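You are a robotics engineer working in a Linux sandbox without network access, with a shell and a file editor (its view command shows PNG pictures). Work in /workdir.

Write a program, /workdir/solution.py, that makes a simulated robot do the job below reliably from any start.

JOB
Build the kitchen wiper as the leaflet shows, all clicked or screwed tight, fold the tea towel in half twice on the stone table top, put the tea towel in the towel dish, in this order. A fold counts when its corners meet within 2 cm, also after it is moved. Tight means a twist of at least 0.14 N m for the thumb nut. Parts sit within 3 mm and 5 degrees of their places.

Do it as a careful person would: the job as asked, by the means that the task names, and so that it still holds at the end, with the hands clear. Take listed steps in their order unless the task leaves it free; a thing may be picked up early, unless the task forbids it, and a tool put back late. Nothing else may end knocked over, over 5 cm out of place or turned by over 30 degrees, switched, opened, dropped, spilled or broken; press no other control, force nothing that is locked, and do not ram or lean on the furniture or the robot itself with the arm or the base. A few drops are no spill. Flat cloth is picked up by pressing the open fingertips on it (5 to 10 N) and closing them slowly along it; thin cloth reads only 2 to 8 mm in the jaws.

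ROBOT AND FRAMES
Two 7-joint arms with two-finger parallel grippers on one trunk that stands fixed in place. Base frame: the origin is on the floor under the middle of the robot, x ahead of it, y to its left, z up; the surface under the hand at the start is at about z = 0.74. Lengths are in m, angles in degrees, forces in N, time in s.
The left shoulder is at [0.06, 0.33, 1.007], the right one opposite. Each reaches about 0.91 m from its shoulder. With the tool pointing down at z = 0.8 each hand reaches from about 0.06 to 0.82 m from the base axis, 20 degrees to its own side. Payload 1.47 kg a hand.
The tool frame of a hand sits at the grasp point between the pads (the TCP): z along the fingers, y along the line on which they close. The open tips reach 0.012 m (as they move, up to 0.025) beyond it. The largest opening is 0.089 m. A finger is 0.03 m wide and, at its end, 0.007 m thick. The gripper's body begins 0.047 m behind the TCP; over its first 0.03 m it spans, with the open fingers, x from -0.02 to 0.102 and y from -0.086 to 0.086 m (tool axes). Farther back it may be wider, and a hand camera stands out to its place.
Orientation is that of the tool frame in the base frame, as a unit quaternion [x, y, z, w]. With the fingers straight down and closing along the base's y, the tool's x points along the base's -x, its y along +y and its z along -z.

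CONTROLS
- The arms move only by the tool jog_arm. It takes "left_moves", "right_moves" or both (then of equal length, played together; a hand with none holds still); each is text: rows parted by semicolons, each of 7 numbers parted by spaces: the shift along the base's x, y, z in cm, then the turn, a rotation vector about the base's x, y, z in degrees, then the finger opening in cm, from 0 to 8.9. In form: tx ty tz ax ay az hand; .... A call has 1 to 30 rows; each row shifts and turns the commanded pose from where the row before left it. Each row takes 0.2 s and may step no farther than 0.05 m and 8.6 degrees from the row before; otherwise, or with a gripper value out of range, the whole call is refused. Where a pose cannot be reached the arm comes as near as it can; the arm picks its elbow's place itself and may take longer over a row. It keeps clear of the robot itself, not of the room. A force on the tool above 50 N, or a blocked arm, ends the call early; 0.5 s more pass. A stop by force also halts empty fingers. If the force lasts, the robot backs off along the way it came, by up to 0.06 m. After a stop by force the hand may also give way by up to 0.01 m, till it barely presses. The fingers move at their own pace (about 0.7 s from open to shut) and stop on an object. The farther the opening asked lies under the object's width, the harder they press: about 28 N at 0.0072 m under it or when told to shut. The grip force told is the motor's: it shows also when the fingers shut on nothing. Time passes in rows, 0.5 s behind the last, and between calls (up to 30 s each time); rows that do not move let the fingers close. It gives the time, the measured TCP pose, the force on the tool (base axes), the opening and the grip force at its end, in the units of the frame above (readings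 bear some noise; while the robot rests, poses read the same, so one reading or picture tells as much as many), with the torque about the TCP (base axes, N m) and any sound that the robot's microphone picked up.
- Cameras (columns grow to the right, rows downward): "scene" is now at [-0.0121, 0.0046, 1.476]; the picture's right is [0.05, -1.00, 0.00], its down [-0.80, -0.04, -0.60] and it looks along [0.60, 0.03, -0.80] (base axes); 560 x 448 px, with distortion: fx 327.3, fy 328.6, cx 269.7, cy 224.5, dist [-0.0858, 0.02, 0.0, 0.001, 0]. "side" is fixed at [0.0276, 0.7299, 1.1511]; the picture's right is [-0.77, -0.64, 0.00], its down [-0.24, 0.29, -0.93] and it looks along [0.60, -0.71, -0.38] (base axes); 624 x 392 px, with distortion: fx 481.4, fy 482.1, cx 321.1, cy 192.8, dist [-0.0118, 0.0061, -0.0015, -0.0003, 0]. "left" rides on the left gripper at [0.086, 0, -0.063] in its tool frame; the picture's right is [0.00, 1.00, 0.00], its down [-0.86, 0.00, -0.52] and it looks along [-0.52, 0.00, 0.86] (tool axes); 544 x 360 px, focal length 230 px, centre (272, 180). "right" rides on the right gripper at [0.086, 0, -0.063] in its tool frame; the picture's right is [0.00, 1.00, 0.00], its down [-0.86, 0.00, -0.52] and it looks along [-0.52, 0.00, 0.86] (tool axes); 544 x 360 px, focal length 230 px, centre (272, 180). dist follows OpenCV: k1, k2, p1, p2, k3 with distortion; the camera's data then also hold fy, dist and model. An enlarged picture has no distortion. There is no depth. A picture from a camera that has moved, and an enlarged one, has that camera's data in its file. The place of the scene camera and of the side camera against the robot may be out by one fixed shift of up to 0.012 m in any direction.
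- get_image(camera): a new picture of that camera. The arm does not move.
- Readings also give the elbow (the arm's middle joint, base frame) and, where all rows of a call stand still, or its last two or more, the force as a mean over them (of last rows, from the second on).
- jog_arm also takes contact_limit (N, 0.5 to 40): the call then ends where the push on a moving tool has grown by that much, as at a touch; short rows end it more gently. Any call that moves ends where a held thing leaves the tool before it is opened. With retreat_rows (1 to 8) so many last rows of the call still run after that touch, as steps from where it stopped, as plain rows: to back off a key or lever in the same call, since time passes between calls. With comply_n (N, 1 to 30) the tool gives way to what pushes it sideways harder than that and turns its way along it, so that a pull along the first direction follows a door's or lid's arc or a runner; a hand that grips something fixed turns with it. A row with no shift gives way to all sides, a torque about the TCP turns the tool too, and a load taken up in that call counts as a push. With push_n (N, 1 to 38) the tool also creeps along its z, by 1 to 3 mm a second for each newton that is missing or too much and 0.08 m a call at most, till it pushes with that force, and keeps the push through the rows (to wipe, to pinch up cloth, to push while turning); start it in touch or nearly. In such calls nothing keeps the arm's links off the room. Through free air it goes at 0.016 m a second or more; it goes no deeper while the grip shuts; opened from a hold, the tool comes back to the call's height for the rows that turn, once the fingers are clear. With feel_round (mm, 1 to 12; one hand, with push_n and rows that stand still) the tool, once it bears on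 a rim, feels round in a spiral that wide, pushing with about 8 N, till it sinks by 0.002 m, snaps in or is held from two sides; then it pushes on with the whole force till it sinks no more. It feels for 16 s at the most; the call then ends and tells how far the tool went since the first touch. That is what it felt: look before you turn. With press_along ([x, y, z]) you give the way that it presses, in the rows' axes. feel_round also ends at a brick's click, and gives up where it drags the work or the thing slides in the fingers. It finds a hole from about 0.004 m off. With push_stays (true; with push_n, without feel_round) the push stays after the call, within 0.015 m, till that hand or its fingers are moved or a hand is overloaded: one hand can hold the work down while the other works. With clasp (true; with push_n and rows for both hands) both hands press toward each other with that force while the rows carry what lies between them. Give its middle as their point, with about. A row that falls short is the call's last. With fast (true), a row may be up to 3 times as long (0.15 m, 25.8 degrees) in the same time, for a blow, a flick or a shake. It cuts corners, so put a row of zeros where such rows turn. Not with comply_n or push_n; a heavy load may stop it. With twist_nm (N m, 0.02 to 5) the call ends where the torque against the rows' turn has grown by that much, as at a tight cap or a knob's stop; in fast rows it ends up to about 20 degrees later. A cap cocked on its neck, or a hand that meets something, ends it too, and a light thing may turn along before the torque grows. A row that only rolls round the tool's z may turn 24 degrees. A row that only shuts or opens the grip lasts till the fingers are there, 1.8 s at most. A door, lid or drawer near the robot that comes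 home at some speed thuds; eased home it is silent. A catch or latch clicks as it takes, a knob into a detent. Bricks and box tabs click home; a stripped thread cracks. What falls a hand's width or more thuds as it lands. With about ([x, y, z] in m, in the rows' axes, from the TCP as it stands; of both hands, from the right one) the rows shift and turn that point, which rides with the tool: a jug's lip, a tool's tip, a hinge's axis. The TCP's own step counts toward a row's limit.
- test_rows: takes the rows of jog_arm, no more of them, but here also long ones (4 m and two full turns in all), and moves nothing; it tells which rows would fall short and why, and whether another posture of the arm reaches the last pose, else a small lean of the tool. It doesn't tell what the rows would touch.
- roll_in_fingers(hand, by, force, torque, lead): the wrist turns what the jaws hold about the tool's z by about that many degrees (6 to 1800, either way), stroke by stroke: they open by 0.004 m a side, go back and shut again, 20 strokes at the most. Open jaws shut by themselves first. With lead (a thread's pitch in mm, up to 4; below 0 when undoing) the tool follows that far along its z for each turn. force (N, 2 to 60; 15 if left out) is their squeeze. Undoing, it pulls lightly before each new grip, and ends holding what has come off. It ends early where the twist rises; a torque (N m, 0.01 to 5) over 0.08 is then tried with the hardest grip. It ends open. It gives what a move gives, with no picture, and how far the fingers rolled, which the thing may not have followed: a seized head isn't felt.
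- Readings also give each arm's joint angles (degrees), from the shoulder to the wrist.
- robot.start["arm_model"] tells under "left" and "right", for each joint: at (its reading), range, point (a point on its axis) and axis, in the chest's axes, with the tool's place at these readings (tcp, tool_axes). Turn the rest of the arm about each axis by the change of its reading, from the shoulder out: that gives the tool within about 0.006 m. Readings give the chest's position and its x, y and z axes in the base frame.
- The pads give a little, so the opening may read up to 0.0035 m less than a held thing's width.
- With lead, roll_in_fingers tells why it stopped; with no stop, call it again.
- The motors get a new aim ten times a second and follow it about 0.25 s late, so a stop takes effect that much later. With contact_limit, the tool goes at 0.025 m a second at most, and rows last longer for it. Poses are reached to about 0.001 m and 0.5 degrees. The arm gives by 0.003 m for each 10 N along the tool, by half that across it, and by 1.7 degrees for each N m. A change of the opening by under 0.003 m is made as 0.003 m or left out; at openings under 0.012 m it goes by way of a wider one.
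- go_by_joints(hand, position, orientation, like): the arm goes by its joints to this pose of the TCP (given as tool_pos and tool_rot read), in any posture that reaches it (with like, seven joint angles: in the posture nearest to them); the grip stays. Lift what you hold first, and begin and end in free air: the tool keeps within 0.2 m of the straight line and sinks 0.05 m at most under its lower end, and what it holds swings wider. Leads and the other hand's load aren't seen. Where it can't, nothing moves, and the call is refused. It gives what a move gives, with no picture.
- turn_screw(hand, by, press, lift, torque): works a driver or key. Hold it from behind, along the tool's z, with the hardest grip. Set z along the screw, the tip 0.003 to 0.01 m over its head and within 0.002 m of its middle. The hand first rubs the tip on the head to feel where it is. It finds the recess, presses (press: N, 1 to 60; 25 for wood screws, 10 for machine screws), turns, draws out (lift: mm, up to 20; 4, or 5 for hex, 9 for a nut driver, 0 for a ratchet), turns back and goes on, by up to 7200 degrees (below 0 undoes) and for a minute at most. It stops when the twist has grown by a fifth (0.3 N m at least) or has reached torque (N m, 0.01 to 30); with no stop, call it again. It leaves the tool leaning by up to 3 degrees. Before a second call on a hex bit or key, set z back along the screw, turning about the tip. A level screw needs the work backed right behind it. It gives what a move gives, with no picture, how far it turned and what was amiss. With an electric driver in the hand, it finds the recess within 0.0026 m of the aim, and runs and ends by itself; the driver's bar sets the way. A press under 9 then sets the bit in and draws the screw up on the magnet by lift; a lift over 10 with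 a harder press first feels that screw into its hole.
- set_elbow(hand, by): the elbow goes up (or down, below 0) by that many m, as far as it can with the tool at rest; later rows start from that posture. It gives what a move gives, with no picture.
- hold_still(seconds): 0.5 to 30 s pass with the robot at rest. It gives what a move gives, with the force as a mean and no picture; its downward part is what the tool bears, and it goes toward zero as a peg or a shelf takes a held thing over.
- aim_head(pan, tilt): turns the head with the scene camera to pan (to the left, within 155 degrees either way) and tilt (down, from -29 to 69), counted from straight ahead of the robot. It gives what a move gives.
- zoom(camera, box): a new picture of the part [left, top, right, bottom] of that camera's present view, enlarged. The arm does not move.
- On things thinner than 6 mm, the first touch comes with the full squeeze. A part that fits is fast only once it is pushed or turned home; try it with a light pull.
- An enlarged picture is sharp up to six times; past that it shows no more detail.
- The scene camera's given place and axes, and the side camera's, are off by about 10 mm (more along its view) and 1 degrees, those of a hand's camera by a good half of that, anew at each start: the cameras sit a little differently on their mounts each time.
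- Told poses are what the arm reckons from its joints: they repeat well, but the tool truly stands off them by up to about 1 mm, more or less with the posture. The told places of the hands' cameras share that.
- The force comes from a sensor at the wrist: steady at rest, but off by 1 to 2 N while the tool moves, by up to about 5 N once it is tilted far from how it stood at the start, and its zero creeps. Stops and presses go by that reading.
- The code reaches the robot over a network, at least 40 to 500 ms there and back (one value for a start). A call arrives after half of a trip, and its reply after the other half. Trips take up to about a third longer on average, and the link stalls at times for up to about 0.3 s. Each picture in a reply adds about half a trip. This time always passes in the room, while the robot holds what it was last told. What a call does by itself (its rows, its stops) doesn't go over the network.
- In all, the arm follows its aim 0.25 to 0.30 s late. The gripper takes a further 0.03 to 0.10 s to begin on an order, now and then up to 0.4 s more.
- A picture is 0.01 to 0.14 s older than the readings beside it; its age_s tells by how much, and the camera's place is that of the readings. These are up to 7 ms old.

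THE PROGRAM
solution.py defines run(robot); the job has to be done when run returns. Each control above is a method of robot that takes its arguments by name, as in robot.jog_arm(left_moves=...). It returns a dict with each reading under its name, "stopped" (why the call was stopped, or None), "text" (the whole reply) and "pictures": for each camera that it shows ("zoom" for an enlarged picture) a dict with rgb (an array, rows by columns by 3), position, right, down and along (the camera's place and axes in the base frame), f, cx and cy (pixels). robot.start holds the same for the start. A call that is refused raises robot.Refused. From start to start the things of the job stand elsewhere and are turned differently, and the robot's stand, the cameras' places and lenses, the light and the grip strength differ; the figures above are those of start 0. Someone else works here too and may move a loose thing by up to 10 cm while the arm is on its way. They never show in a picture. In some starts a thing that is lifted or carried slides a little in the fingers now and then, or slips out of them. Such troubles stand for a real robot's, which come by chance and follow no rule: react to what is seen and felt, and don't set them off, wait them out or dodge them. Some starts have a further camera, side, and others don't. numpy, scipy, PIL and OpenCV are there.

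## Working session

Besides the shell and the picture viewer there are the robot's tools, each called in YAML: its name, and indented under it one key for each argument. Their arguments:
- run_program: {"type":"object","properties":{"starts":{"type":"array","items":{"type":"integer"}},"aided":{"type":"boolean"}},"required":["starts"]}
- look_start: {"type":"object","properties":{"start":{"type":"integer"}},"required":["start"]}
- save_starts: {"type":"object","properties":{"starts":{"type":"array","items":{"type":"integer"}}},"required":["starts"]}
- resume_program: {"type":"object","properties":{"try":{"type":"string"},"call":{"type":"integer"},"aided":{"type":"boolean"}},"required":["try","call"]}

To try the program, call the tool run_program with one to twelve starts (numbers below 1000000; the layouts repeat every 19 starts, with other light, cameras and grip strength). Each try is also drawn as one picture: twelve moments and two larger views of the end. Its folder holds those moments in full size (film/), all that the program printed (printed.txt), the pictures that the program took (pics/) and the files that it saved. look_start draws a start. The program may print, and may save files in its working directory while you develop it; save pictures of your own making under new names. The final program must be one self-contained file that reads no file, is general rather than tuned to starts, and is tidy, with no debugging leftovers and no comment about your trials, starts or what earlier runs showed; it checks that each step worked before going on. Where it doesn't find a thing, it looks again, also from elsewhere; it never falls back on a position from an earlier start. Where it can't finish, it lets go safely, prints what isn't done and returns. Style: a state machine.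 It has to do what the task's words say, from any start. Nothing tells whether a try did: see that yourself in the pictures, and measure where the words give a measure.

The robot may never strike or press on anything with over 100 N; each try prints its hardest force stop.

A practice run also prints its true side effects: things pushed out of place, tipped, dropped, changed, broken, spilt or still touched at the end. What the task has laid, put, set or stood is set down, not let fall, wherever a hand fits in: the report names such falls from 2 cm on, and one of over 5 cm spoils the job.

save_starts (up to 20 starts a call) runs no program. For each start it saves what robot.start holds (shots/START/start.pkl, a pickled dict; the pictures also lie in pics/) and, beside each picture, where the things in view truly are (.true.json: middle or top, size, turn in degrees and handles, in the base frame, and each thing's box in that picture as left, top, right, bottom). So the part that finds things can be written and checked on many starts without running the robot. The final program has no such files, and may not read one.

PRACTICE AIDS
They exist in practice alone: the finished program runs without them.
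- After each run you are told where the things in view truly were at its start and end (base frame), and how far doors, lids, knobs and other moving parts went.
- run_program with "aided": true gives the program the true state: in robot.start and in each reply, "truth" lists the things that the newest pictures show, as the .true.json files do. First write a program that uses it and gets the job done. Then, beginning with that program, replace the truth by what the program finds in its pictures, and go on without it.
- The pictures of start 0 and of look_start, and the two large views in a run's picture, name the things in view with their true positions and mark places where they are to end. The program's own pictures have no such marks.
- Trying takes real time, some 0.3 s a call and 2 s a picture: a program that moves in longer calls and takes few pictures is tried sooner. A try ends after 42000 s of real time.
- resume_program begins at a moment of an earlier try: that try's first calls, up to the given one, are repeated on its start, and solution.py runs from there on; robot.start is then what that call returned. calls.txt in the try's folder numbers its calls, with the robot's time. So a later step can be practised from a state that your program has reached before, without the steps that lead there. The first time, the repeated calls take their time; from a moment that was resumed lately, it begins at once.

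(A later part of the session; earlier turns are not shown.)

```bash
cd /workdir/dev; cat p72_fold.py
```

```text
# ---------------------------------------------------------------- folding the tea towel

CORNER_INSET = 0.02
SHORT_INSET, LONG_INSET = 28, 18  # mm from a corner to a pinch, along the edge
RIDGE_OPENING, RIDGE_PITCH, RIDGE_HEIGHT, RIDGE_INSETS = 0.05, 12, 0.007, (0.014, 0.011, 0.017)
SCOOP_OPENING, SCOOP_BITE, TAIL, PACKET_LOFT = 0.04, 0.026, 0.157, 0.005
DISH_FLOOR, DISH_WALL, OVERHANG, CELL = 0.004, 0.017, 0.085, 0.005
MAX_TOWS, MAX_STROKES, MAX_RIDGES, MAX_SCOOPS = 8, 12, 5, 4
RANKS = np.array([0, 1, 3, 6, 10, 16, 25, 40, 60, 90])  # of the places for a lay, those that are checked in full


def cells(points):
    """Where points lie in the map of the table."""
    return tuple(np.moveaxis(np.clip((points[..., :2] + (0, 1)) / CELL, 0, (259, 399)).astype(int), -1, 0))


def lays_from(holds, sides=(-90,), **style):
    """Lays in all directions; `sides` are their courses, counted from the line between the hands."""
    return [Lay(hold, np.zeros(3), hold.line + turn + side, hold.line + turn, **style)
            for hold in holds for turn in np.arange(-180, 180, 15) - wrap(hold.line, 15) for side in sides]


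class Folder:
    """Knows how the towel is spread, folded and put away."""

    def __init__(self, hands):
        self.hands, self.bench, self.body = hands, hands.bench, hands.body
        self.fingers = ClothHands(hands)
        self.arm = hands.body.right
        self.place = self.free = None
        self.folds, self.crease = 0, None
        self.open_side = 90  # where the free long edges of the twice folded towel face, counted from its last crease
        self.tugs = self.tows = self.brushings = self.ridges = self.scoops = self.spreadings = 0
        self.strokes, self.is_tucked = [], False
        self.towed_line, self.lay_open = None, 0.0
        self.chance = np.random.default_rng(0)

    @property
    def cloth(self):
        return self.fingers.cloth

    @property
    def towards_free_corners(self):
        return heading(self.crease + 1.5 * self.open_side)

    def views_of(self, place):
        """Pictures of a place from two sides, each taken from as near as the right hand gets."""
        lookouts = []
        for offset in (-0.12, 0.06):
            over = at_height(place, 1.06) + offset * heading(90)
            beyond = max(0.0, distance(over, self.arm.shoulder) - 0.6)
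            azimuth = self.arm.azimuth(over)
            lean = lean_towards(azimuth, min(30.0, beyond / 0.006))
            lookouts.append(tool_frame(over - beyond * heading(azimuth), max(90.0, azimuth + 50), lean))
        return self.hands.tour(self.arm, lookouts)

    def cloth_in(self, views, place):
        """The towel as the views show it round a place, or None."""
        bench = self.bench
        low, high = np.maximum(place[:2] - 0.4, (bench.front - 0.1, -1)), place[:2] + 0.4
        top = CLOTH_Z + 2 * MM * self.folds
        plan = functools.reduce(Plan.take_in, [Plan(view, low, high, top, MM, bench.blinds) for view in views])
        dark = plan.under(bench.dish.frame.world(1.3 * DISH_SOLID))
        dark[:max(0, round((bench.front - low[0]) / MM))] = True
        patches = blobs(towel_mask(plan, dark) & plan.seen, 0.005 / MM ** 2)
        return Cloth(plan, max(patches, key=np.sum)) if patches else None

    def look(self):
        """Find the towel where it was left, or else anywhere on the table."""
        bench = self.bench
        middle = bench.front + 0.2
        places = [bench.towel.mean(axis=0) if self.place is None else self.place,
                  *(np.array([middle, y, TABLE_Z]) for y in (0.0, -0.35, 0.2))]
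        for place in places:
            for _ in range(3):
                cloth = self.cloth_in(self.views_of(place), place)
                if cloth and distance(cloth.middle, place) < (0.12 if cloth.is_all_seen else 0.02):
                    self.fingers.false_alarm &= distance(cloth.middle, place) < 0.004
                    self.fingers.cloth, self.place = cloth, cloth.middle
                    self.map_table()
                    seen(self.body, cloth)
                    return
                if cloth is None:
                    break
                place = cloth.middle
        raise Lost("the tea towel was not found")

    def find_dish(self):
        self.bench.dish = find_dish(self.views_of(self.bench.dish.middle), self.bench)

    def map_table(self):
        """Note what the hands have to keep clear of, and where there is room for cloth."""
        leaflet, free = self.bench.leaflet, np.ones((260, 400), bool)
        self.fingers.obstacles = self.bench.obstacles(towel=False)
        free[cells(np.vstack([self.fingers.obstacles, leaflet.sheet(60, 45) + 0.05 * leaflet.foot.axes[:, 0]]))] = False
        self.free = ndimage.distance_transform_edt(free) > 0.03 / CELL

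    def has_room(self, points, overhang=np.inf):
        """For each row of points, whether cloth can lie on all of them."""
        x, y = points[..., 0], points[..., 1]
        return (self.free[cells(points)] & (x > self.bench.front - overhang) & (y < self.bench.left_end)).all(axis=-1)

    def best_lay(self, kinds, width, best_course=None):
        """The cheapest way to lay the towel on a free place; `kinds` are the lays to choose from, wherever they end."""
        ends = np.stack(np.meshgrid(self.bench.front + np.arange(0.03, 0.5, 0.015), np.arange(-0.3, 0.3, 0.03),
                                    TABLE_Z + LANDING), axis=-1).reshape(-1, 3)
        lays = []
        for kind in kinds:
            prints = kind.footprint(width) - kind.end + ends[:, None]
            costs = (self.middle_cost(prints) + abs(kind.line - kind.hold.line) / 180
                     + sum(pinch.cost for pinch in kind.hold.pinches) / 3
                     + (0 if best_course is None else abs(wrap(kind.course - best_course)) / 30))
            usable = np.flatnonzero(self.has_room(prints, OVERHANG * bool(kind.outside)) & replace(kind, end=ends).may_reach())
            ranked = usable[np.argsort(costs[usable])]
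            lays += [(costs[index], replace(kind, end=ends[index])) for index in ranked[RANKS[RANKS < len(ranked)]]]
        for _, lay in sorted(lays, key=lambda option: option[0]):
            stages = lay.stages(lay.hold.span)
            if (all(self.fingers.is_passable(lay.hold.way(*part)) for part in (stages[-1:], stages[:1], stages, lay.lift))
                    and (not lay.unrolls or lay.lands_upright())
                    and all(self.fingers.can_come(arm, lay.hold.poses(stages[-1])) for arm in lay.hold.arms)):
                log("  lay", lay.end, round(lay.course), round(lay.line - lay.hold.line))
                self.place = lay.footprint(width).mean(axis=0)
                self.tugs = self.tows = self.brushings = 0
                self.strokes, self.is_tucked = [], False
                self.towed_line, self.lay_open = None, self.cloth.lies_open
                return lay
        return None

    def middle_cost(self, prints):
        """How far each footprint is from where both hands reach it well."""
        middles = prints.mean(axis=1)
        farthest = np.maximum(prints[..., 0].max(axis=1) - 0.68, 0)
        nearest = np.maximum(max(0.33, self.bench.front + 0.03) - prints[..., 0].min(axis=1), 0)
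        return np.hypot(middles[:, 0] - 0.52, middles[:, 1]) / 0.15 + farthest / 0.06 + nearest / 0.04

    def pinch_places(self, edge):
        """For both ends of an edge: the nearest place on the outline with room to pinch, the pinch's tip and its ridge."""
        cloth, places = self.cloth, []
        for corner, way in zip(edge.ends, (1, -1)):
            for inset in range(SHORT_INSET if edge.is_short else LONG_INSET, 65, 5):
                index = (corner.index + way * inset) % len(cloth.outline)
                along = fitted_line(cloth.along(index, -12 * way, 25 * way))[1] * way
                frame = Frame.level(cloth.outline[index], bearing(along))
                if cloth.plan.sample(cloth.mask, frame.world(block((-11, 0, 11), (6, 30, FLAP / MM + 24), (0,)))).all():
                    break
            places.append((index, frame.world([0, FLAP, 0]), frame.yaw))
        return list(zip(*places))

    def spread(self, edge):
        """Hang the towel from the ends of an edge and draw it flat onto the table; returns whether the hands can."""
        places, tips, ridges = self.pinch_places(edge)
        slack = 0.003 + edge.is_whole * np.clip(edge.length - edge.seen_length, 0.0, 0.025)
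        span, drop = self.cloth.length_between(*places), edge.depth - FLAP - PINCH_OPENING / 2
        holds = [Hold(list(pair), bearing(tips[1] - tips[0]), span, drop, slack) for pair in self.fingers.pairs(tips, ridges)]
        kinds = lays_from(holds, outside=max(self.bench.front - 0.06, 0.195), unrolls=True)
        lay = self.best_lay([kind for kind in kinds if abs(wrap(kind.course)) < 35], edge.seen_length, 0)
        if lay:
            self.spreadings += 1
            self.fingers.carry_out(lay)
        return bool(lay)

    def tug(self, edge):
        """Pull at one end of a whole edge that falls short, and at the other one the next time; returns whether it did."""
        if not edge.is_whole or edge.length - edge.seen_length < 0.012 or self.tugs >= 2 or self.cloth.lies_open > 0.8:
            return False
        self.tugs += 1
        corner = edge.ends[self.tugs % 2]
        start = corner.inside(0.022)
        end = start - 0.08 * (corner.backward if self.tugs % 2 else corner.onward)
        log("  tug", start, end)
        return self.has_room(self.cloth.outline + end - start) and self.fingers.slide((start, end), thickness=0.03)

    @property
    def overhangs(self):
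        return self.cloth.outline[:, 0].min() < self.bench.front + 0.003

    def tow_strokes(self):
        """Ways to draw the towel by a point near its border: start, end, and the turn by which it swings in behind."""
        cloth, strokes = self.cloth, []
        points = [*cloth.outline[::70], *(bend.pos for bend in cloth.bends)]
        for point, angle, length in itertools.product(points, range(-90, 91, 18), (0.06, 0.1, 0.15, 0.21, 0.28)):
            start = point + 0.035 * unit(cloth.middle - point)
            lever = distance(start, cloth.middle)
            fading = math.exp(-length * lever / (lever ** 2 + 0.15 * cloth.area))
            turn = angle - 2 * math.degrees(math.atan(fading * math.tan(math.radians(angle / 2))))
            strokes.append((start, start + length * heading(bearing(start - cloth.middle) + angle), turn))
        return strokes

    def tow_troubles(self, tows, overhang):
        """What each tow costs by itself. A tow is its start and its end, and the two places and the outline after it."""
        strokes, places, outlines = np.split(tows, (2, 4), axis=1)
        reaches = np.array([np.hypot(*(strokes - arm.shoulder).T[:2]) for arm in self.body.arms])
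        possible = (abs(reaches - 0.5) < 0.27).all(axis=1).any(axis=0) & self.has_room(strokes, -0.005) & self.has_room(outlines)
        nearest = np.minimum(outlines[..., 0].min(axis=1) + overhang, places[..., 0].min(axis=1))
        return (0.02 + 0.15 * np.linalg.norm(strokes[:, 1] - strokes[:, 0], axis=1)
                + 3 * np.maximum(self.bench.front + 0.025 - nearest, 0) + ~possible)

    def strains(self, places, to_spread):
        """How far each pair of places is from where the hands pinch them with ease."""
        left, right = (np.maximum(abs(np.hypot(*(places - arm.shoulder).T[:2]) - 0.5) - 0.17, 0) for arm in self.body.arms)
        strains = right[0] + left[1] if to_spread else np.minimum(right[0] + left[1], left[0] + right[1])
        skews = abs(wrap(np.degrees(np.arctan2(*(places[:, 1] - places[:, 0]).T[:2])), 360 if to_spread else 180))
        return 2 * strains + 0.3 * abs(places[..., 1].mean(axis=1)) + np.maximum(skews - 30, 0) / 300

    def tow(self, places, to_spread=False):
        """Draw the towel to where the hands, side by side, can pinch two places on it; returns whether it did.

        To be spread it needs the first place on the right, and it may hang a little over the table's edge.
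        Each stroke is judged together with the best one that could follow it. Few are spent on a towel that lies well.
        """
        if self.tows >= MAX_TOWS:
            return False
        cloth, strokes = self.cloth, self.tow_strokes()
        outline = np.vstack([cloth.outline[::40], *(bend.pos for bend in cloth.bends)])
        hanging = outline[:, 0] < self.bench.front + 0.003
        outline[hanging, 0] -= min(OVERHANG, (TOWEL_WIDTH * TOWEL_LENGTH - cloth.area) / (0.04 * hanging.sum() + 0.01))
        overhang = OVERHANG * (to_spread and cloth.lies_open > 0.75)
        moves = [Frame.level(end, turn) @ Frame.level(-start) for start, end, turn in strokes]
        tows = np.array([[start, end, *move.world(np.vstack([places, outline]))] for (start, end, _), move in zip(strokes, moves)])
        troubles, rests = self.tow_troubles(tows, overhang), self.strains(tows[:, 2:4], to_spread)
        strain, = self.strains(np.array([places]), to_spread)
        for index in np.flatnonzero(troubles < 0.5):
            later = moves[index].world(tows[::2])
            sequels = self.tow_troubles(later, overhang) + self.strains(later[:, 2:4], to_spread)
            rests[index] = min(rests[index], 0.03 + sequels.min())
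        for index in np.argsort(troubles + rests)[:400]:
            if self.fingers.slide(strokes[index], thickness=0.012 if cloth.lies_open > 0.8 else 0.04):
                log("  tow", *strokes[index], round(troubles[index], 3), round(rests[index], 3))
                self.tows += 1 if strain > 0.04 or self.overhangs else MAX_TOWS / 2
                self.place = moves[index].world(cloth.middle)
                self.towed_line = bearing(tows[index, 3] - tows[index, 2]) if to_spread else None
                return True
        return False

    def lifting_places(self):
        """Where to lift the towel, free corners first: a point, the pinch's ridge, and how far the cloth hangs from there."""
        cloth, chance = self.cloth, self.chance
        favour = 20 * self.towards_free_corners if self.folds == 2 else np.zeros(3)
        depths = ndimage.distance_transform_edt(cloth.mask)
        for bend in sorted(cloth.bends, key=lambda bend: 0.6 * chance.random() - bend.merit - bend.pos @ favour):
            if cloth.plan.sample(depths, [bend.inside(FLAP)])[0] > 20:
                yield bend.inside(FLAP), bearing(bend.onward if bend.way == 1 else bend.backward), 0.39
        for point in chance.permutation(cloth.plan.points(depths > min(45, 0.8 * depths.max())))[:12]:
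            yield point, chance.uniform(0, 180), 0.3

    def lift_out(self):
        """Lift the towel with one hand so that its last fold falls out, and lay it down with its open side far."""
        fingers, places, self.folds = self.fingers, list(self.lifting_places()), 0
        fingers.obstacles = fingers.obstacles[~self.over_dish(fingers.obstacles, -DISH_WALL)]
        for point, ridge, drop in places:
            holds = [Hold([pinch], ridge, 0.0, drop) for arm in self.body.arms
                     for pinch in fingers.pinches(arm, point, ridge, z=CLOTH_Z + DISH_FLOOR)]
            outwards = 90 * np.sign(wrap(bearing(point - self.cloth.middle) - ridge))
            lay = self.best_lay(lays_from(holds, (outwards,), unrolls=True), 0.18, self.open_side)
            if lay:
                log("  lifted", point, drop)
                return fingers.carry_out(lay)
        raise Setback("no hand can get at the tea towel")

    def appeal(self, edge):
        """An edge's merit: more if the towel was towed for it, and less at the far side if spreading from there was in vain.

        The longer the spreading takes, the more is left to chance.
        """
        merit = edge.merit * (1 + self.chance.random() * max(0, self.spreadings - 2) / 8)
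        if self.towed_line is not None:
            return merit * (2.0 if abs(wrap(edge.line - self.towed_line)) < 30 else 1.0)
        return merit * (0.4 if abs(wrap(edge.line - 90)) < 35 and abs(self.cloth.lies_open - self.lay_open) < 0.03 else 1.0)

    def open_up(self):
        """Do the most promising thing to get the crumpled towel open."""
        merits = {edge: self.appeal(edge) for edge in self.cloth.edges}
        edges = sorted(merits, key=merits.get, reverse=True)
        log("  edges", [(round(float(edge.merit), 2), edge.is_short, round(float(edge.seen_length), 3)) for edge in edges])
        good = [edge for edge in edges if merits[edge] > 0.9 * merits[edges[0]]]
        if not (edges and (self.tug(edges[0]) or any(map(self.spread, good)) or self.tow(self.pinch_places(edges[0])[1], True)
                           or any(map(self.spread, edges[len(good):30])))):
            self.lift_out()

    def brush_corner(self):
        """Brush out a corner whose tip is turned in; returns whether a hand can."""
        ears = self.cloth.dog_ears
        tip, inwards = ears[self.brushings % len(ears)]
        self.brushings += 1
        log("  brushed", tip)
        return self.fingers.brush(tip + 0.055 * inwards, tip + 0.006 * inwards)

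    def slack_lines(self, corners):
        """The edges and diagonals of the spread towel that fall short, worst first, and by how much."""
        lines = [(index, (index + 1) % 4, *((TOWEL_WIDTH, 0.003) if corner.way == 1 else (TOWEL_LENGTH, 0.005)))
                 for index, corner in enumerate(corners)]
        lines += [(index, index + 2, math.hypot(TOWEL_WIDTH, TOWEL_LENGTH), 0.009) for index in (0, 1)]
        slacks = [((first, second), length - distance(corners[first].pos, corners[second].pos), allowed)
                  for first, second, length, allowed in lines]
        log("  slack", [round(1000 * slack, 1) for _, slack, _ in slacks], [round(float(corner.merit), 2) for corner in corners])
        lenience = 1 + min(len(self.strokes), 4) / 3
        slacks.sort(key=lambda line: line[2] - line[1])
        return {ends: slack for ends, slack, allowed in slacks if slack > lenience * allowed}

    def tauten(self, corners, line, slacks):
        """Slide two corners apart until the cloth between them is taut; the one that lies farther in goes farther."""
        blames = np.array([0.004 + sum(slack for other, slack in slacks.items() if end in other and other != line) for end in line])
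        strokes = []
        for (corner, other), share in zip(itertools.permutations([corners[end] for end in line]), blames / blames.sum()):
            start = corner.inside(CORNER_INSET)
            strokes.append((start, start + (share * slacks[line] + 0.003) * unit(corner.pos - other.pos)))
        return self.fingers.slide(*strokes)

    def smooth(self):
        """Tauten the slackest line of the spread towel; returns whether it has one that the hands get at."""
        corners = self.cloth.rectangle()
        slacks = self.slack_lines(corners)
        for line, slack in slacks.items():
            if self.tauten(corners, line, slacks):
                log("  tautened", line)
                self.strokes.append((line, slack))
                return True
        return False

    def can_be_smoothed(self):
        """Whether strokes may get the towel flat. A line that stays short when it is pulled has a corner turned in."""
        may_be_open = self.overhangs and self.towed_line is None and not self.tugs
        if self.cloth.lies_open < (0.65 if self.strokes or may_be_open else 0.8) or len(self.strokes) >= MAX_STROKES:
            return False
        corners = self.cloth.rectangle()
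        slacks = self.slack_lines(corners)
        self.is_tucked |= any(slacks.get(line, 0.0) > max(before - 0.005, 0.012) for line, before in self.strokes[-1:])
        return not self.is_tucked and (may_be_open or all(corner.merit for corner in corners))

    def lies_flat(self):
        corners = self.cloth.rectangle()
        return all(corner.merit for corner in corners) and max(self.slack_lines(corners).values(), default=0.0) < 0.01

    def crease_places(self, inset):
        """The places on the spread towel's long middle line at this distance from its short edges, and the line's bearings."""
        corners = self.cloth.rectangle()
        chords = [(first.pos, second.pos) for first, second in zip(corners, corners[1:] + corners[:1]) if first.way == 1]
        return ([(first + second) / 2 + inset * left_of(unit(second - first)) for first, second in chords],
                [bearing(second - first) + 90 for first, second in chords])

    def fold_lengthwise(self):
        """Lift the towel by its long middle line and lay it down doubled; returns whether the hands can."""
        for inset in (0.024, 0.045):
            tips, ridges = self.crease_places(inset)
            holds = [Hold(list(pair), bearing(tips[1] - tips[0]), TOWEL_LENGTH - 2 * inset, (TOWEL_WIDTH - PINCH_OPENING) / 2)
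                     for pair in self.fingers.pairs(tips, ridges)]
            lay = self.best_lay(lays_from(holds, (-90, 90), tilt=45), TOWEL_LENGTH, 180)
            if lay:
                self.fingers.carry_out(lay)
                self.folds, self.crease, self.ridges = 1, lay.course, 0
                return True
        return False

    def excess(self):
        """How much wider than a neatly folded towel the outline is; infinite if it has another shape."""
        box = self.cloth.box(self.crease)
        sides = np.linalg.norm(np.roll(box, -1, axis=0) - box, axis=1)
        log("  size", sides * 1000)
        widths, lengths = (sides[1::2], sides[::2]) if self.folds == 1 else (sides[::2], sides[1::2])
        if np.all(abs(lengths - TOWEL_LENGTH / self.folds + 0.006) < 0.018 * self.folds) and widths.min() > 0.11:
            return widths.max() - TOWEL_WIDTH / 2
        return np.inf

    def over_dish(self, points, margin=0.0):
        """For each point, whether it lies within the dish's rim or within a margin round it."""
        return inside_convex(DISH_SOLID[hull_order(DISH_SOLID[:, :2]), :2], self.bench.dish.frame.local(points)[:, :2], margin)

    @property
    def share_in_dish(self):
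        return self.over_dish(self.cloth.outline).mean()

    def best_haul(self, grips, goals, height):
        """The best way to haul the towel to the first goal that allows it; a goal is an end and a course."""
        for (end, course), tilt in itertools.product(goals, HANG_TILTS):
            hauls = [Haul(Hold([pinch], pinch.yaw, 0.0, TAIL), self.bench.front - 0.04, end, course, line, height, tilt)
                     for pinch in grips for line in course + np.arange(-450, 631, 180) if abs(line - pinch.yaw) < 200]
            hauls = [haul for haul in hauls if self.fingers.is_passable(haul.way)]
            if hauls:
                haul = min(hauls, key=lambda haul: haul.cost)
                log("  haul", end, round(course), round(haul.hold.line), round(haul.line), round(haul.cost), "tilt", tilt)
                return haul
        self.folds = 0
        raise Setback("the hand cannot draw the towel over the table's edge")

    def haul_onto_table(self, grips):
        obstacles = self.bench.obstacles(sheet=False, towel=False)
        ends = np.array([(self.bench.front + 0.21, y, TABLE_Z + TUFT_HEIGHT) for y in (-0.1, -0.05, -0.15, 0, -0.2, 0.05, 0.1)])
        taken = intrudes(obstacles, ends, 0, [block((-220, 40), (-95, 95), (0,))])
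        return self.best_haul(grips, [(end, 0.0) for end in ends[~taken]], 0.035)

    def haul(self, haul):
        self.place = haul.end - 0.07 * heading(haul.course)
        self.fingers.hang_and_haul(haul)
        self.fingers.release()
        self.folds, self.crease = 2, haul.course

    def check_ridge(self, thickest):
        """Both layers have to be between the fingers; any other ridge is smoothed out again."""
        if not 0.003 < self.arm.width < thickest:
            self.fingers.unpinch([self.arm], RIDGE_OPENING)
            raise Lost("the fingers did not catch both layers of the towel evenly")

    def fold_crosswise(self):
        """Gather a ridge across the doubled towel, lift the towel by it and haul it onto the table."""
        fingers = self.fingers
        _, _, first, second = self.cloth.box(self.crease)
        middle, inwards = (first + second) / 2, left_of(unit(first - second))
        crease = self.cloth.border(middle - 0.06 * inwards, -inwards)
        inset = RIDGE_INSETS[self.ridges % len(RIDGE_INSETS)]
        pinches = {pinch.yaw: pinch for pinch in
                   fingers.pinches(self.arm, crease + inset * inwards, bearing(inwards), (RIDGE_PITCH,), RIDGE_OPENING)}
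        tip = at_height((crease + middle) / 2, TABLE_Z + RIDGE_HEIGHT)
        haul = self.haul_onto_table([replace(pinch, tip=tip, pitch=0.0) for pinch in pinches.values()])
        pinch, (grip,) = pinches[haul.hold.line], haul.hold.pinches
        fingers.hover(self.arm, pinch.pose, pinch.opening, alone=True)
        self.ridges += 1
        fingers.gather(pinch, 10)
        self.check_ridge(0.012)
        self.arm.stay(opening=RIDGE_OPENING)
        self.arm.move(self.arm.aim.raised(0.03))
        fingers.grip_ridge(grip)
        self.check_ridge(0.008)
        shot(self.body, "gripped")
        self.scoops = 0
        self.open_side = wrap(bearing(inwards) + haul.line - haul.hold.line - haul.course)
        self.haul(haul)

    def flatten_corners(self):
        """Brush the free corners of the twice folded towel down, since they may curl up."""
        outwards = self.towards_free_corners
        tip = max(self.cloth.box(self.crease), key=lambda corner: corner @ outwards)
        self.brushings += 1
        log("  flattened", tip)
        self.fingers.brush(tip - 0.06 * outwards, tip - 0.01 * outwards, PACKET_LOFT)

    def stow(self):
        """Scoop the twice folded towel up by its last crease, and haul it from the table's edge over the rim into the dish."""
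        box, dish = self.cloth.box(self.crease + 180), self.bench.dish.frame
        first, second = (box[end] + (TOWEL_LENGTH / 2 - SCOOP_BITE) * unit(box[3 - end] - box[end]) for end in (0, 1))
        tip, ridge = (first + second) / 2, bearing(second - first)
        grips = self.fingers.pinches(self.arm, tip, ridge, opening=SCOOP_OPENING, z=TABLE_Z + 0.006)
        courses = np.clip(wrap(dish.yaw, 180) / 2, -15, 15) + np.array([0, 6, -6, 12, -12])
        goals = [(dish.pos + 0.07 * heading(course) + (TUFT_HEIGHT + DISH_FLOOR) * UP, course) for course in courses]
        self.fingers.obstacles = self.bench.obstacles(self.bench.dish, towel=False)
        haul = self.best_haul(grips, goals, 0.07)
        self.scoops += 1
        self.fingers.scoop(haul.hold.pinches[0], ridge + 90)
        gaps(self.body, "scooped", haul)
        self.haul(haul)
```

```bash
cd /workdir/dev; cat p9_job.py; diff <(cat old14/p72_fold.py) p72_fold.py
```

```text
# ---------------------------------------------------------------- the state machine

State = enum.Enum("State", """SURVEY PLAN SHIFT_PART LAY_PART_DOWN MOVE_WORK TAKE_PART FIT_PART PRESS_PART SCREW_PART
                           CHECK_PART NEXT_STEP SET_WIPER_ASIDE FIND_DISH LOOK_AT_TOWEL SPREAD_TOWEL SMOOTH_TOWEL
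                           BRUSH_CORNER TOW_TOWEL FOLD_LENGTHWISE FOLD_CROSSWISE FLATTEN_CORNERS STOW_TOWEL
                           LIFT_TOWEL_OUT RECOVER INSPECT RIGHT_FALLEN_PART FIND_ON_WORK DONE GIVE_UP""")
MAX_SETBACKS, MAX_PLANS, MAX_TOWEL_LOOKS = 8, 30, 110
MAX_EXCESS = 0.0105  # of the twice folded towel's width, up to which its corners meet within 2 cm


class Job:
    """Each state is the method of its name; it returns the next state or raises a Setback."""

    def __init__(self, robot):
        self.body, self.bench = Body(robot), Bench()
        self.hands = Hands(self.body, self.bench)
        self.surveyor, self.builder = Surveyor(self.hands), Builder(self.hands)
        self.folder = Folder(self.hands)
        self.state = State.SURVEY
        self.surveyed = self.wiper_is_aside = False
        self.part = None
        self.doubtful = []
        self.setbacks = self.plans = self.towel_looks = 0

    def run(self):
        while self.state not in (State.DONE, State.GIVE_UP):
            try:
                self.state = getattr(self, self.state.name.lower())()
            except Setback as setback:
                print(f"Setback in {self.state.name}: {setback}.")
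                self.setbacks += 1
                self.state = State.RECOVER if self.setbacks <= MAX_SETBACKS else State.GIVE_UP
        if self.state is State.GIVE_UP:
            self.give_up()
        else:
            print("The wiper is built, and the folded tea towel lies in its dish.")

    def survey(self):
        self.surveyor.first_look()
        self.surveyed = True
        return State.PLAN

    def plan(self):
        """Choose what to do next for the current step of the leaflet."""
        builder = self.builder
        if builder.step == len(SEATS):
            return State.SET_WIPER_ASIDE
        self.plans += 1
        if self.plans > MAX_PLANS:
            return State.GIVE_UP
        if builder.site is None:
            builder.choose_site()
        part, state = self.next_move()
        self.part = builder.first_to_move(part)
        if not self.part.lies_flat:
            return State.RIGHT_FALLEN_PART
        return state if self.part is part else State.SHIFT_PART

    def next_move(self):
        """The thing that has to be moved next, and the state that moves it."""
        builder = self.builder
        fallen = [thing for thing in self.bench.things if not thing.lies_flat]
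        if fallen:
            return max(fallen, key=lambda thing: thing.middle[2]), State.RIGHT_FALLEN_PART
        on_site, wanted = builder.work_is_on_site(), builder.next_part()
        for part in builder.in_the_way(builder.site):
            if not (part is wanted and (on_site or part.kind is HANDLE)):
                return part, State.SHIFT_PART
        return (wanted, State.TAKE_PART) if on_site else (self.bench.work, State.MOVE_WORK)

    def shift_part(self):
        self.hands.pick(self.part, self.builder.fetching_grasp)
        return State.LAY_PART_DOWN

    def lay_part_down(self):
        self.hands.put_down(self.builder.free_spot(self.hands.load))
        if self.part is self.bench.work:
            self.builder.site = None
        return State.PLAN

    def move_work(self):
        self.builder.move_work()
        return State.PLAN

    def take_part(self):
        self.hands.pick(self.part, self.builder.best_grasp)
        return State.FIT_PART if self.hands.load.fits else State.LAY_PART_DOWN

    def fit_part(self):
        builder, arm = self.builder, self.builder.arm
        if not any(builder.insert(builder.bring()) for _ in range(3)):
            raise Setback(f"the {self.part.kind.name} does not go on")
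        self.bench.parts.remove(self.part)
        if self.part.kind is NUT:
            return State.SCREW_PART
        self.hands.let_go(builder.seat.opening * MM)
        arm.back_off(0.03)
        return State.PRESS_PART if self.part.kind in SNAP_KINDS else State.CHECK_PART

    def press_part(self):
        if not self.builder.press_home():
            raise Setback(f"the {self.builder.seat.kind.name} did not snap in")
        return State.NEXT_STEP

    def screw_part(self):
        builder = self.builder
        builder.screw_down()
        builder.arm.back_off(0.025)
        excess = builder.feel_top()
        builder.arm.back_off(0.03)
        if abs(excess) > 2 * MM:
            raise Setback("the thumb nut is stuck above its place")
        return State.NEXT_STEP

    def check_part(self):
        if not self.builder.sits_on_work():
            raise Lost(f"the {self.builder.seat.kind.name} is not in its place")
        return State.NEXT_STEP

    def next_step(self):
        self.setbacks = self.plans = self.hands.viewpoint = 0
        self.builder.advance()
        return State.PLAN

    def set_wiper_aside(self):
        self.builder.set_aside()
        self.wiper_is_aside = True
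        return State.FIND_DISH

    def find_dish(self):
        self.folder.find_dish()
        return State.LOOK_AT_TOWEL

    def look_at_towel(self):
        """Choose what to do next from how the towel lies."""
        folder = self.folder
        folder.look()
        self.towel_looks += 1
        self.setbacks = self.hands.viewpoint = 0
        excess = folder.excess() if folder.folds else np.inf
        if folder.folds == 2 and folder.share_in_dish == 1 and excess < MAX_EXCESS:
            return State.DONE
        if self.towel_looks > MAX_TOWEL_LOOKS:
            return State.GIVE_UP
        if folder.folds == 2 and folder.share_in_dish < 0.3 and excess < MAX_EXCESS and folder.scoops < MAX_SCOOPS:
            return State.STOW_TOWEL if folder.brushings else State.FLATTEN_CORNERS
        if folder.folds == 2 or folder.share_in_dish >= 0.3 or folder.cloth.lies_open < 0.28:
            return State.LIFT_TOWEL_OUT
        if folder.folds == 1 and excess < 0.005 and folder.ridges < MAX_RIDGES:
            return State.FOLD_CROSSWISE
        folder.folds = 0
        if folder.brushings < 2 * len(folder.cloth.dog_ears):
            return State.BRUSH_CORNER
        return State.SMOOTH_TOWEL if folder.can_be_smoothed() else State.SPREAD_TOWEL

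    def lift_towel_out(self):
        self.folder.lift_out()
        return State.FIND_DISH

    def spread_towel(self):
        self.folder.open_up()
        return State.LOOK_AT_TOWEL

    def brush_corner(self):
        return State.LOOK_AT_TOWEL if self.folder.brush_corner() else State.TOW_TOWEL

    def smooth_towel(self):
        folder = self.folder
        if (folder.overhangs and folder.tow(folder.crease_places(0.024)[0])) or folder.smooth():
            return State.LOOK_AT_TOWEL
        return State.FOLD_LENGTHWISE if folder.lies_flat() else State.TOW_TOWEL

    def fold_lengthwise(self):
        return State.LOOK_AT_TOWEL if self.folder.fold_lengthwise() else State.TOW_TOWEL

    def tow_towel(self):
        folder = self.folder
        return State.LOOK_AT_TOWEL if folder.tow(folder.crease_places(0.024)[0]) else State.SPREAD_TOWEL

    def fold_crosswise(self):
        self.folder.fold_crosswise()
        return State.LOOK_AT_TOWEL

    def flatten_corners(self):
        self.folder.flatten_corners()
        return State.FIND_DISH

    def stow_towel(self):
        self.folder.stow()
        return State.FIND_DISH

    def recover(self):
        """Empty the hands safely and look at everything again, from elsewhere if that has not helped before."""
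        self.empty_hands()
        self.hands.viewpoint = max(0, self.setbacks - self.surveyed) % 4
        if not self.surveyed:
            return State.SURVEY
        if self.wiper_is_aside:
            return State.FIND_DISH
        self.doubtful = self.surveyor.look_again(self.builder.step)
        self.builder.site = None
        return State.INSPECT

    def inspect(self):
        """Look closely at each thing that may have fallen."""
        for part in self.doubtful:
            self.surveyor.inspect(part, self.builder.step)
        unaccounted_for = self.builder.part_is_unaccounted_for()
        return State.FIND_ON_WORK if unaccounted_for and all(thing.lies_flat for thing in self.bench.things) else State.PLAN

    def right_fallen_part(self):
        """Lay a thing flat that has fallen over, or onto others that it may hide."""
        self.shift_part()
        self.lay_part_down()
        return State.RECOVER

    def empty_hands(self):
        hands = self.hands
        try:
            if self.wiper_is_aside:
                self.folder.fingers.put_down()
            elif hands.load and grips(hands.load.arm, hands.load.part.kind):
                hands.load.tipping = 0.0
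                hands.put_down(hands.load.part.frame)
        finally:
            hands.load = None
            for arm in self.body.arms:
                hands.get_clear(arm)

    def give_up(self):
        """Let go safely, and tell what is not done."""
        try:
            self.empty_hands()
        except Setback as setback:
            print(f"Setback while letting go: {setback}.")
        undone = [f"fitting the {seat.kind.name}" for seat in SEATS[self.builder.step:]]
        undone += ["the first fold", "the second fold"][self.folder.folds:]
        print("Not done:", ", ".join([*undone, "putting the tea towel in its dish."]))

    def find_on_work(self):
        """A part that is no longer on the table may already sit on the work."""
        builder, kind = self.builder, self.builder.seat.kind
        builder.go_to_seat()
        if not builder.sits_on_work():
            raise Lost(f"a {kind.name} is missing")
        self.body.sounds.clear()
        return State.SCREW_PART if kind is NUT else State.PRESS_PART if kind in SNAP_KINDS else State.NEXT_STEP


def run(robot):
    Job(robot).run()
8c8
< SCOOP_OPENING, SCOOP_BITE, TAIL = 0.04, 0.026, 0.157
---
> SCOOP_OPENING, SCOOP_BITE, TAIL, PACKET_LOFT = 0.04, 0.026, 0.157, 0.005
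33a34
>         self.open_side = 90  # where the free long edges of the twice folded towel face, counted from its last crease
42a44,47
>     @property
>     def towards_free_corners(self):
>         return heading(self.crease + 1.5 * self.open_side)
> 
233,236c238
<         """Where to lift the towel, best first: a point, the pinch's ridge, and how far the cloth hangs down from there.
< 
<         A free corner is best. Those of the folded towel lie at its near end.
<         """
---
>         """Where to lift the towel, free corners first: a point, the pinch's ridge, and how far the cloth hangs from there."""
237a240
>         favour = 20 * self.towards_free_corners if self.folds == 2 else np.zeros(3)
239c242
<         for bend in sorted(cloth.bends, key=lambda bend: 4 * bend.pos[0] + 0.6 * chance.random() - bend.merit):
---
>         for bend in sorted(cloth.bends, key=lambda bend: 0.6 * chance.random() - bend.merit - bend.pos @ favour):
246,247c249,250
<         """Lift the towel with one hand so that its folds fall out, and lay it down across the free table."""
<         fingers, self.folds = self.fingers, 0
---
>         """Lift the towel with one hand so that its last fold falls out, and lay it down with its open side far."""
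>         fingers, places, self.folds = self.fingers, list(self.lifting_places()), 0
249c252
<         for point, ridge, drop in self.lifting_places():
---
>         for point, ridge, drop in places:
253c256
<             lay = self.best_lay(lays_from(holds, (outwards,), unrolls=True), 0.18)
---
>             lay = self.best_lay(lays_from(holds, (outwards,), unrolls=True), 0.18, self.open_side)
423a427
>         self.open_side = wrap(bearing(inwards) + haul.line - haul.hold.line - haul.course)
424a429,436
> 
>     def flatten_corners(self):
>         """Brush the free corners of the twice folded towel down, since they may curl up."""
>         outwards = self.towards_free_corners
>         tip = max(self.cloth.box(self.crease), key=lambda corner: corner @ outwards)
>         self.brushings += 1
>         log("  flattened", tip)
>         self.fingers.brush(tip - 0.06 * outwards, tip - 0.01 * outwards, PACKET_LOFT)
```

```bash
cd /workdir/dev; grep -n "def play" -A75 p1_motion.py; cat t_lo.py
```

```text
249:    def play(self, paths, **options):
250-        """Play a list of poses for one arm or for both, until its end or a stop."""
251-        length = max(map(len, paths.values()))
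252-        paths = {arm: poses + poses[-1:] * (length - len(poses)) for arm, poses in paths.items()}
253-        for first in range(0, length, MAX_ROWS):
254-            parts = {arm: poses[first:first + MAX_ROWS] for arm, poses in paths.items()}
255-            moves = {f"{arm.side}_moves": arm.rows(poses) for arm, poses in parts.items()}
256-            reply = self.call("jog_arm", **moves, **options)
257-            for arm, poses in parts.items():
258-                strayed = reply["stopped"] or "push_n" in options or f"{arm.side} hand out of reach" in reply["text"]
259-                arm.aim = arm.pose if strayed else poses[-1]
260-            if reply["stopped"]:
261-                break
262-        return reply
exec(open('/workdir/dev/lib.py').read())
import time
for run in ['075_start%d'%s for s in (163,164,166,168,169,170,171,173)]:
    d='/workdir/runs/'+run; cks=[l.split()[1] for l in open(d+'/log.txt') if l.startswith('CHECKPOINT') and 'look_at_towel' in l]; pl=sorted(glob.glob(d+'/s*_plan.npz'))
    log=lambda *a:0
    for k in (-2,-1):
        job=load_ck(run+'/ck%04d.pkl'%int(cks[k])); F=job.folder; F.open_side=90; G=F.fingers; G.cloth=c=load_cloth(pl[k]); F.map_table(); got=[]
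        if k==-2:
            G.brush=lambda a,b,cl:print('   brush end - corners',((b-c.true.mean(axis=0))*1000).round(),[len(G.presses(arm,a,b)) for arm in job.body.arms]); F.flatten_corners()
        G.carry_out=got.append; t=time.time()
        try: F.lift_out()
        except Setback as e: print(e)
        print(run,k,round(time.time()-t,1),got and (got[0].hold.arms[0].side,round(wrap(got[0].course)),round(1000*distance(got[0].hold.pinches[0].tip,c.true.mean(axis=0)))))
```

```bash
cd /workdir/dev; sed -n 1,300p p1_motion.py
```

```text
# ---------------------------------------------------------------- arms

FINGERS_DOWN = np.diag([-1.0, 1.0, -1.0])
WIDE_OPEN = 0.089
CAMERA_IN_TOOL = np.array([0.086, 0.0, -0.063])
ROW_SHIFT, ROW_TURN, MAX_ROWS = 0.045, 8.0, 30
ROLL_MARGIN, NEAREST, SPARE_REACH = 28.0, 0.21, 0.008
UPPER_ARM, FOREARM, WRIST, HAND = 0.297, 0.351, 0.076, 0.247
GIVE, STRETCH = 0.00047, 0.00012  # m for each N of a push: along the fingers, and outwards


def tool_frame(pos, yaw, lean=(0.0, 0.0, 0.0)):
    """Fingers down, the hand camera looking along `yaw`, then leant by a rotation vector."""
    return Frame(np.array(pos, float), turn_by(lean) @ turn_z(yaw) @ FINGERS_DOWN)


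def yaw_and_lean(tool):
    fingers = tool.axes[:, 2]
    lean = unit(np.cross(-UP, fingers)) * math.degrees(math.acos(np.clip(-fingers[2], -1, 1)))
    return bearing(-(turn_by(-lean) @ tool.axes)[:, 0]), lean


def lean_towards(direction, angle):
    """The lean that points the fingers this far out of the vertical, along a bearing."""
    return angle * heading(direction - 90.0)


def tip_length(opening):
    """How far the fingertips reach beyond the tool's grasp point."""
    return np.interp(opening, [0.0, 0.016, 0.03, 0.048, 0.07, 0.089],
                     [0.0247, 0.025, 0.0246, 0.023, 0.0186, 0.0122])


class Arm:
    """One arm with its gripper. It keeps track of the pose that it was last told."""

    def __init__(self, body, side):
        self.body, self.side = body, side
        self.model = {key: np.array(value, float)
                      for key, value in body.robot.start["arm_model"][side].items()}
        self.chest = Frame(np.array(body.readings["chest position"], float),
                           np.array(body.readings["chest axes"], float).T)
        self.shoulder = self.chest.world(self.model["point"][0])
        self.aim = self.pose
        self.opening = min(self.width, WIDE_OPEN)
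        self.is_stuck = False

    def reading(self, name):
        return self.body.readings[f"{self.side}_{name}"]

    @property
    def pose(self):
        return Frame(np.array(self.reading("tool_pos"), float),
                     Rotation.from_quat(self.reading("tool_rot")).as_matrix())

    @property
    def width(self):
        return self.reading("grip_width")

    @property
    def holds_something(self):
        return self.reading("finger_force") > 2 and self.width > self.opening + 0.5 * MM

    @property
    def force(self):
        return np.array(self.reading("contact_force"), float)

    @property
    def torque(self):
        return np.array(self.reading("torque"), float)

    @property
    def is_contorted(self):
        """Whether the joints have drifted away from the plain posture with the elbow up."""
        _, _, upper_arm, elbow, forearm, wrist, _ = self.reading("joint angles")
        return self.is_stuck or max(abs(upper_arm), abs(forearm)) > 45 or wrist < 5 or elbow < 20

    def azimuth(self, point):
        return bearing(np.asarray(point) - self.shoulder)

    def roll(self, tool):
        """The hand's yaw against the arm's direction; the wrist cannot turn through 0."""
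        return (yaw_and_lean(tool)[0] - self.azimuth(tool.world([0, 0, -0.25]))) % 360.0

    def spare_reach(self, tool):
        """How much farther the arm could stretch at this pose; below 0 it cannot take it."""
        if not ROLL_MARGIN <= self.roll(tool) <= 360.0 - ROLL_MARGIN:
            return -1.0
        fingers = tool.axes[:, 2]
        to_wrist = tool.pos - HAND * fingers - self.shoulder
        along = to_wrist @ fingers
        across = np.linalg.norm(to_wrist - along * fingers) - WRIST
        return UPPER_ARM + FOREARM - math.hypot(along, across)

    def within_reach(self, tool):
        """The pose, drawn towards the shoulder as far as it lies beyond the arm's easy reach."""
        spare = self.spare_reach(tool) - SPARE_REACH
        return tool.shifted(1.3 * spare * heading(self.azimuth(tool.pos))) if -1 < spare < 0 else tool

    def balls(self, tool):
        """Middles of balls that together cover the forearm and the hand, with the elbow up."""
        fingers = tool.axes[:, 2]
        flange = tool.pos - HAND * fingers
        wrist = flange - WRIST * unit(np.cross(np.cross(fingers, flange - self.shoulder), fingers))
        line, length = unit(wrist - self.shoulder), np.linalg.norm(wrist - self.shoulder)
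        along = (UPPER_ARM ** 2 - FOREARM ** 2 + length ** 2) / (2 * length)
        elbow = self.shoulder + along * line + math.sqrt(max(UPPER_ARM ** 2 - along ** 2, 0)) * unit(UP - line[2] * line)
        return np.vstack([np.linspace(elbow, wrist, 7), np.linspace(flange, tool.pos - 0.08 * fingers, 4),
                          tool.world([[0.06, 0, -0.09], [0, 0.008, -0.07], [0, -0.008, -0.07]])])

    def poses_between(self, start, goal, step, least=1):
        (yaw, lean), (goal_yaw, goal_lean) = yaw_and_lean(start), yaw_and_lean(goal)
        turn = wrap(goal_yaw - yaw)
        turn += 360.0 * round((self.roll(goal) - self.roll(start) - turn) / 360.0)
        angle = math.hypot(turn, np.linalg.norm(goal_lean - lean)) * (1 + start.tilt / 200)
        count = max(least, math.ceil(np.linalg.norm(goal.pos - start.pos) / step),
                    math.ceil(angle / ROW_TURN))
        return [tool_frame(start.pos + t * (goal.pos - start.pos), yaw + t * turn,
                           lean + t * (goal_lean - lean))
                for t in np.arange(1, count + 1) / count]

    def path(self, goals, step=ROW_SHIFT):
        """Poses, a row apart, through the goals; each goal is held for a row."""
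        poses = [self.aim]
        for goal in goals:
            poses += self.poses_between(poses[-1], goal, step) + [goal]
        return poses[1:-1]

    def rows(self, poses, openings=None):
        text = []
        for before, after, opening in zip([self.aim] + poses, poses, openings or itertools.repeat(self.opening)):
            numbers = [*100 * (after.pos - before.pos),
                       *rotation_vector(after.axes @ before.axes.T), 100 * opening]
            text.append(" ".join(f"{number:.4f}" for number in numbers))
        return "; ".join(text)

    def move(self, *goals, step=ROW_SHIFT, opening=None, **options):
        if opening is not None:
            self.opening = min(opening, WIDE_OPEN)
        return self.body.play({self: self.path(goals, step)}, **options)

    def stay(self, rows=1, opening=None, **options):
        if opening is not None:
            self.opening = min(opening, WIDE_OPEN)
        return self.body.play({self: [self.aim] * rows}, **options)

    def has_arrived(self, goal, tolerance=0.006):
        """After a move through free air: whether the hand is at its goal. The aim is kept from drifting off."""
        pose = self.pose
        share = 0.3 if np.linalg.norm(pose.pos - self.aim.pos) < 0.006 else 1.0
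        self.aim = Frame(self.aim.pos + share * (pose.pos - self.aim.pos),
                         turn_by(share * rotation_vector(pose.axes @ self.aim.axes.T)) @ self.aim.axes)
        return np.linalg.norm(pose.pos - goal.pos) < tolerance

    def reach(self, *goals, **options):
        """Move through free air, and insist on arriving."""
        for way in (goals, goals[-1:]):
            if self.move(*way, **options)["stopped"]:
                break
            if self.has_arrived(goals[-1]):
                return
        self.is_stuck = True
        raise Setback(f"the {self.side} hand did not get where it was sent")

    def lower(self, goal, limit, step=0.005):
        """Go towards the goal until a touch; returns the height that is left."""
        self.move(goal, step=step, contact_limit=limit)
        return self.pose.pos[2] - goal.pos[2]

    def come_down_to(self, goal):
        """Descend to the goal and make up for what the joints' friction keeps it off."""
        self.reach(goal, step=0.006)
        pose = self.pose
        self.move(Frame(2 * goal.pos - at_height(pose.pos, goal.pos[2]), goal.axes @ pose.axes.T @ goal.axes))

    def drawn_in(self, force):
        """The shift that makes up for how the arm stretches outwards when it pushes down."""
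        return -STRETCH * force * heading(self.azimuth(self.aim.pos))

    def push(self, force, before=0.0, rows=3, **options):
        """Raise the push along the fingers to this force."""
        poses = [self.aim.shifted(self.drawn_in(force - before) * row / rows) for row in range(1, rows + 1)]
        return self.body.play({self: poses}, push_n=force, **options)

    def shut_slowly(self, force, step=0.004):
        """Shut the fingers bit by bit while they push with this force."""
        openings = [*np.arange(self.opening - step, 0.012, -step), 0.0, 0.0]
        moves = self.rows([self.aim] * len(openings), openings)
        self.body.call("jog_arm", push_n=force, **{f"{self.side}_moves": moves})
        self.aim, self.opening = self.pose, 0.0

    def spin(self, angle, rate=23.0, **options):
        """Roll about the fingers, clockwise as seen from above, by `rate` degrees a row."""
        turns = np.linspace(0, angle, math.ceil(abs(angle) / rate) + 1)[1:] if angle else [0.0]
        return self.body.play({self: [self.aim @ Frame.level([0, 0, 0], turn) for turn in turns]}, **options)

    def back_off(self, height):
        """Rise from a push, which leaves the commanded pose an unknown way under the tool."""
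        goal = self.pose.raised(height)
        self.move(self.aim.raised(height))
        self.aim = self.pose
        if goal.pos[2] - self.pose.pos[2] > 3 * MM:
            self.move(goal)

    def take_posture(self, goal):
        """Go to the goal by the joints, into the posture with the elbow up."""
        sign = self.model["axis"][0][2]
        roll = self.roll(goal) - 180.0
        like = [sign * self.azimuth(goal.pos), 0.0, 0.0, 120.0, 0.0, 60.0, -sign * roll]
        self.body.call("go_by_joints", hand=self.side, position=goal.pos.tolist(), like=like,
                       orientation=Rotation.from_matrix(goal.axes).as_quat().tolist())
        self.aim = goal if np.linalg.norm(self.pose.pos - goal.pos) < 3 * MM else self.pose
        self.is_stuck = False


class Body:
    """The robot's controls and its latest readings."""

    def __init__(self, robot):
        self.robot = robot
        self.readings = dict(robot.start)
        self.sounds = []
        self.left, self.right = Arm(self, "left"), Arm(self, "right")
        self.arms = (self.left, self.right)

    def other(self, arm):
        return self.right if arm is self.left else self.left

    def call(self, control, **arguments):
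        try:
            reply = getattr(self.robot, control)(**arguments)
        except self.robot.Refused as refusal:
            raise Setback(f"{control} was refused: {refusal}") from refusal
        self.readings.update(reply)
        self.sounds += re.findall("heard: (.*)", reply["text"])
        return reply

    def move_together(self, stages, step=ROW_SHIFT, **options):
        """Move the arms in step through stages; each stage gives a pose for each of them."""
        paths = {arm: [arm.aim] for arm in stages[0]}
        for stage in stages:
            count = max(len(arm.poses_between(paths[arm][-1], goal, step)) for arm, goal in stage.items())
            for arm, goal in stage.items():
                paths[arm] += arm.poses_between(paths[arm][-1], goal, step, count)
        return self.play({arm: poses[1:] for arm, poses in paths.items()}, **options)

    def play(self, paths, **options):
        """Play a list of poses for one arm or for both, until its end or a stop."""
        length = max(map(len, paths.values()))
        paths = {arm: poses + poses[-1:] * (length - len(poses)) for arm, poses in paths.items()}
        for first in range(0, length, MAX_ROWS):
            parts = {arm: poses[first:first + MAX_ROWS] for arm, poses in paths.items()}
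            moves = {f"{arm.side}_moves": arm.rows(poses) for arm, poses in parts.items()}
            reply = self.call("jog_arm", **moves, **options)
            for arm, poses in parts.items():
                strayed = reply["stopped"] or "push_n" in options or f"{arm.side} hand out of reach" in reply["text"]
                arm.aim = arm.pose if strayed else poses[-1]
            if reply["stopped"]:
                break
        return reply
```

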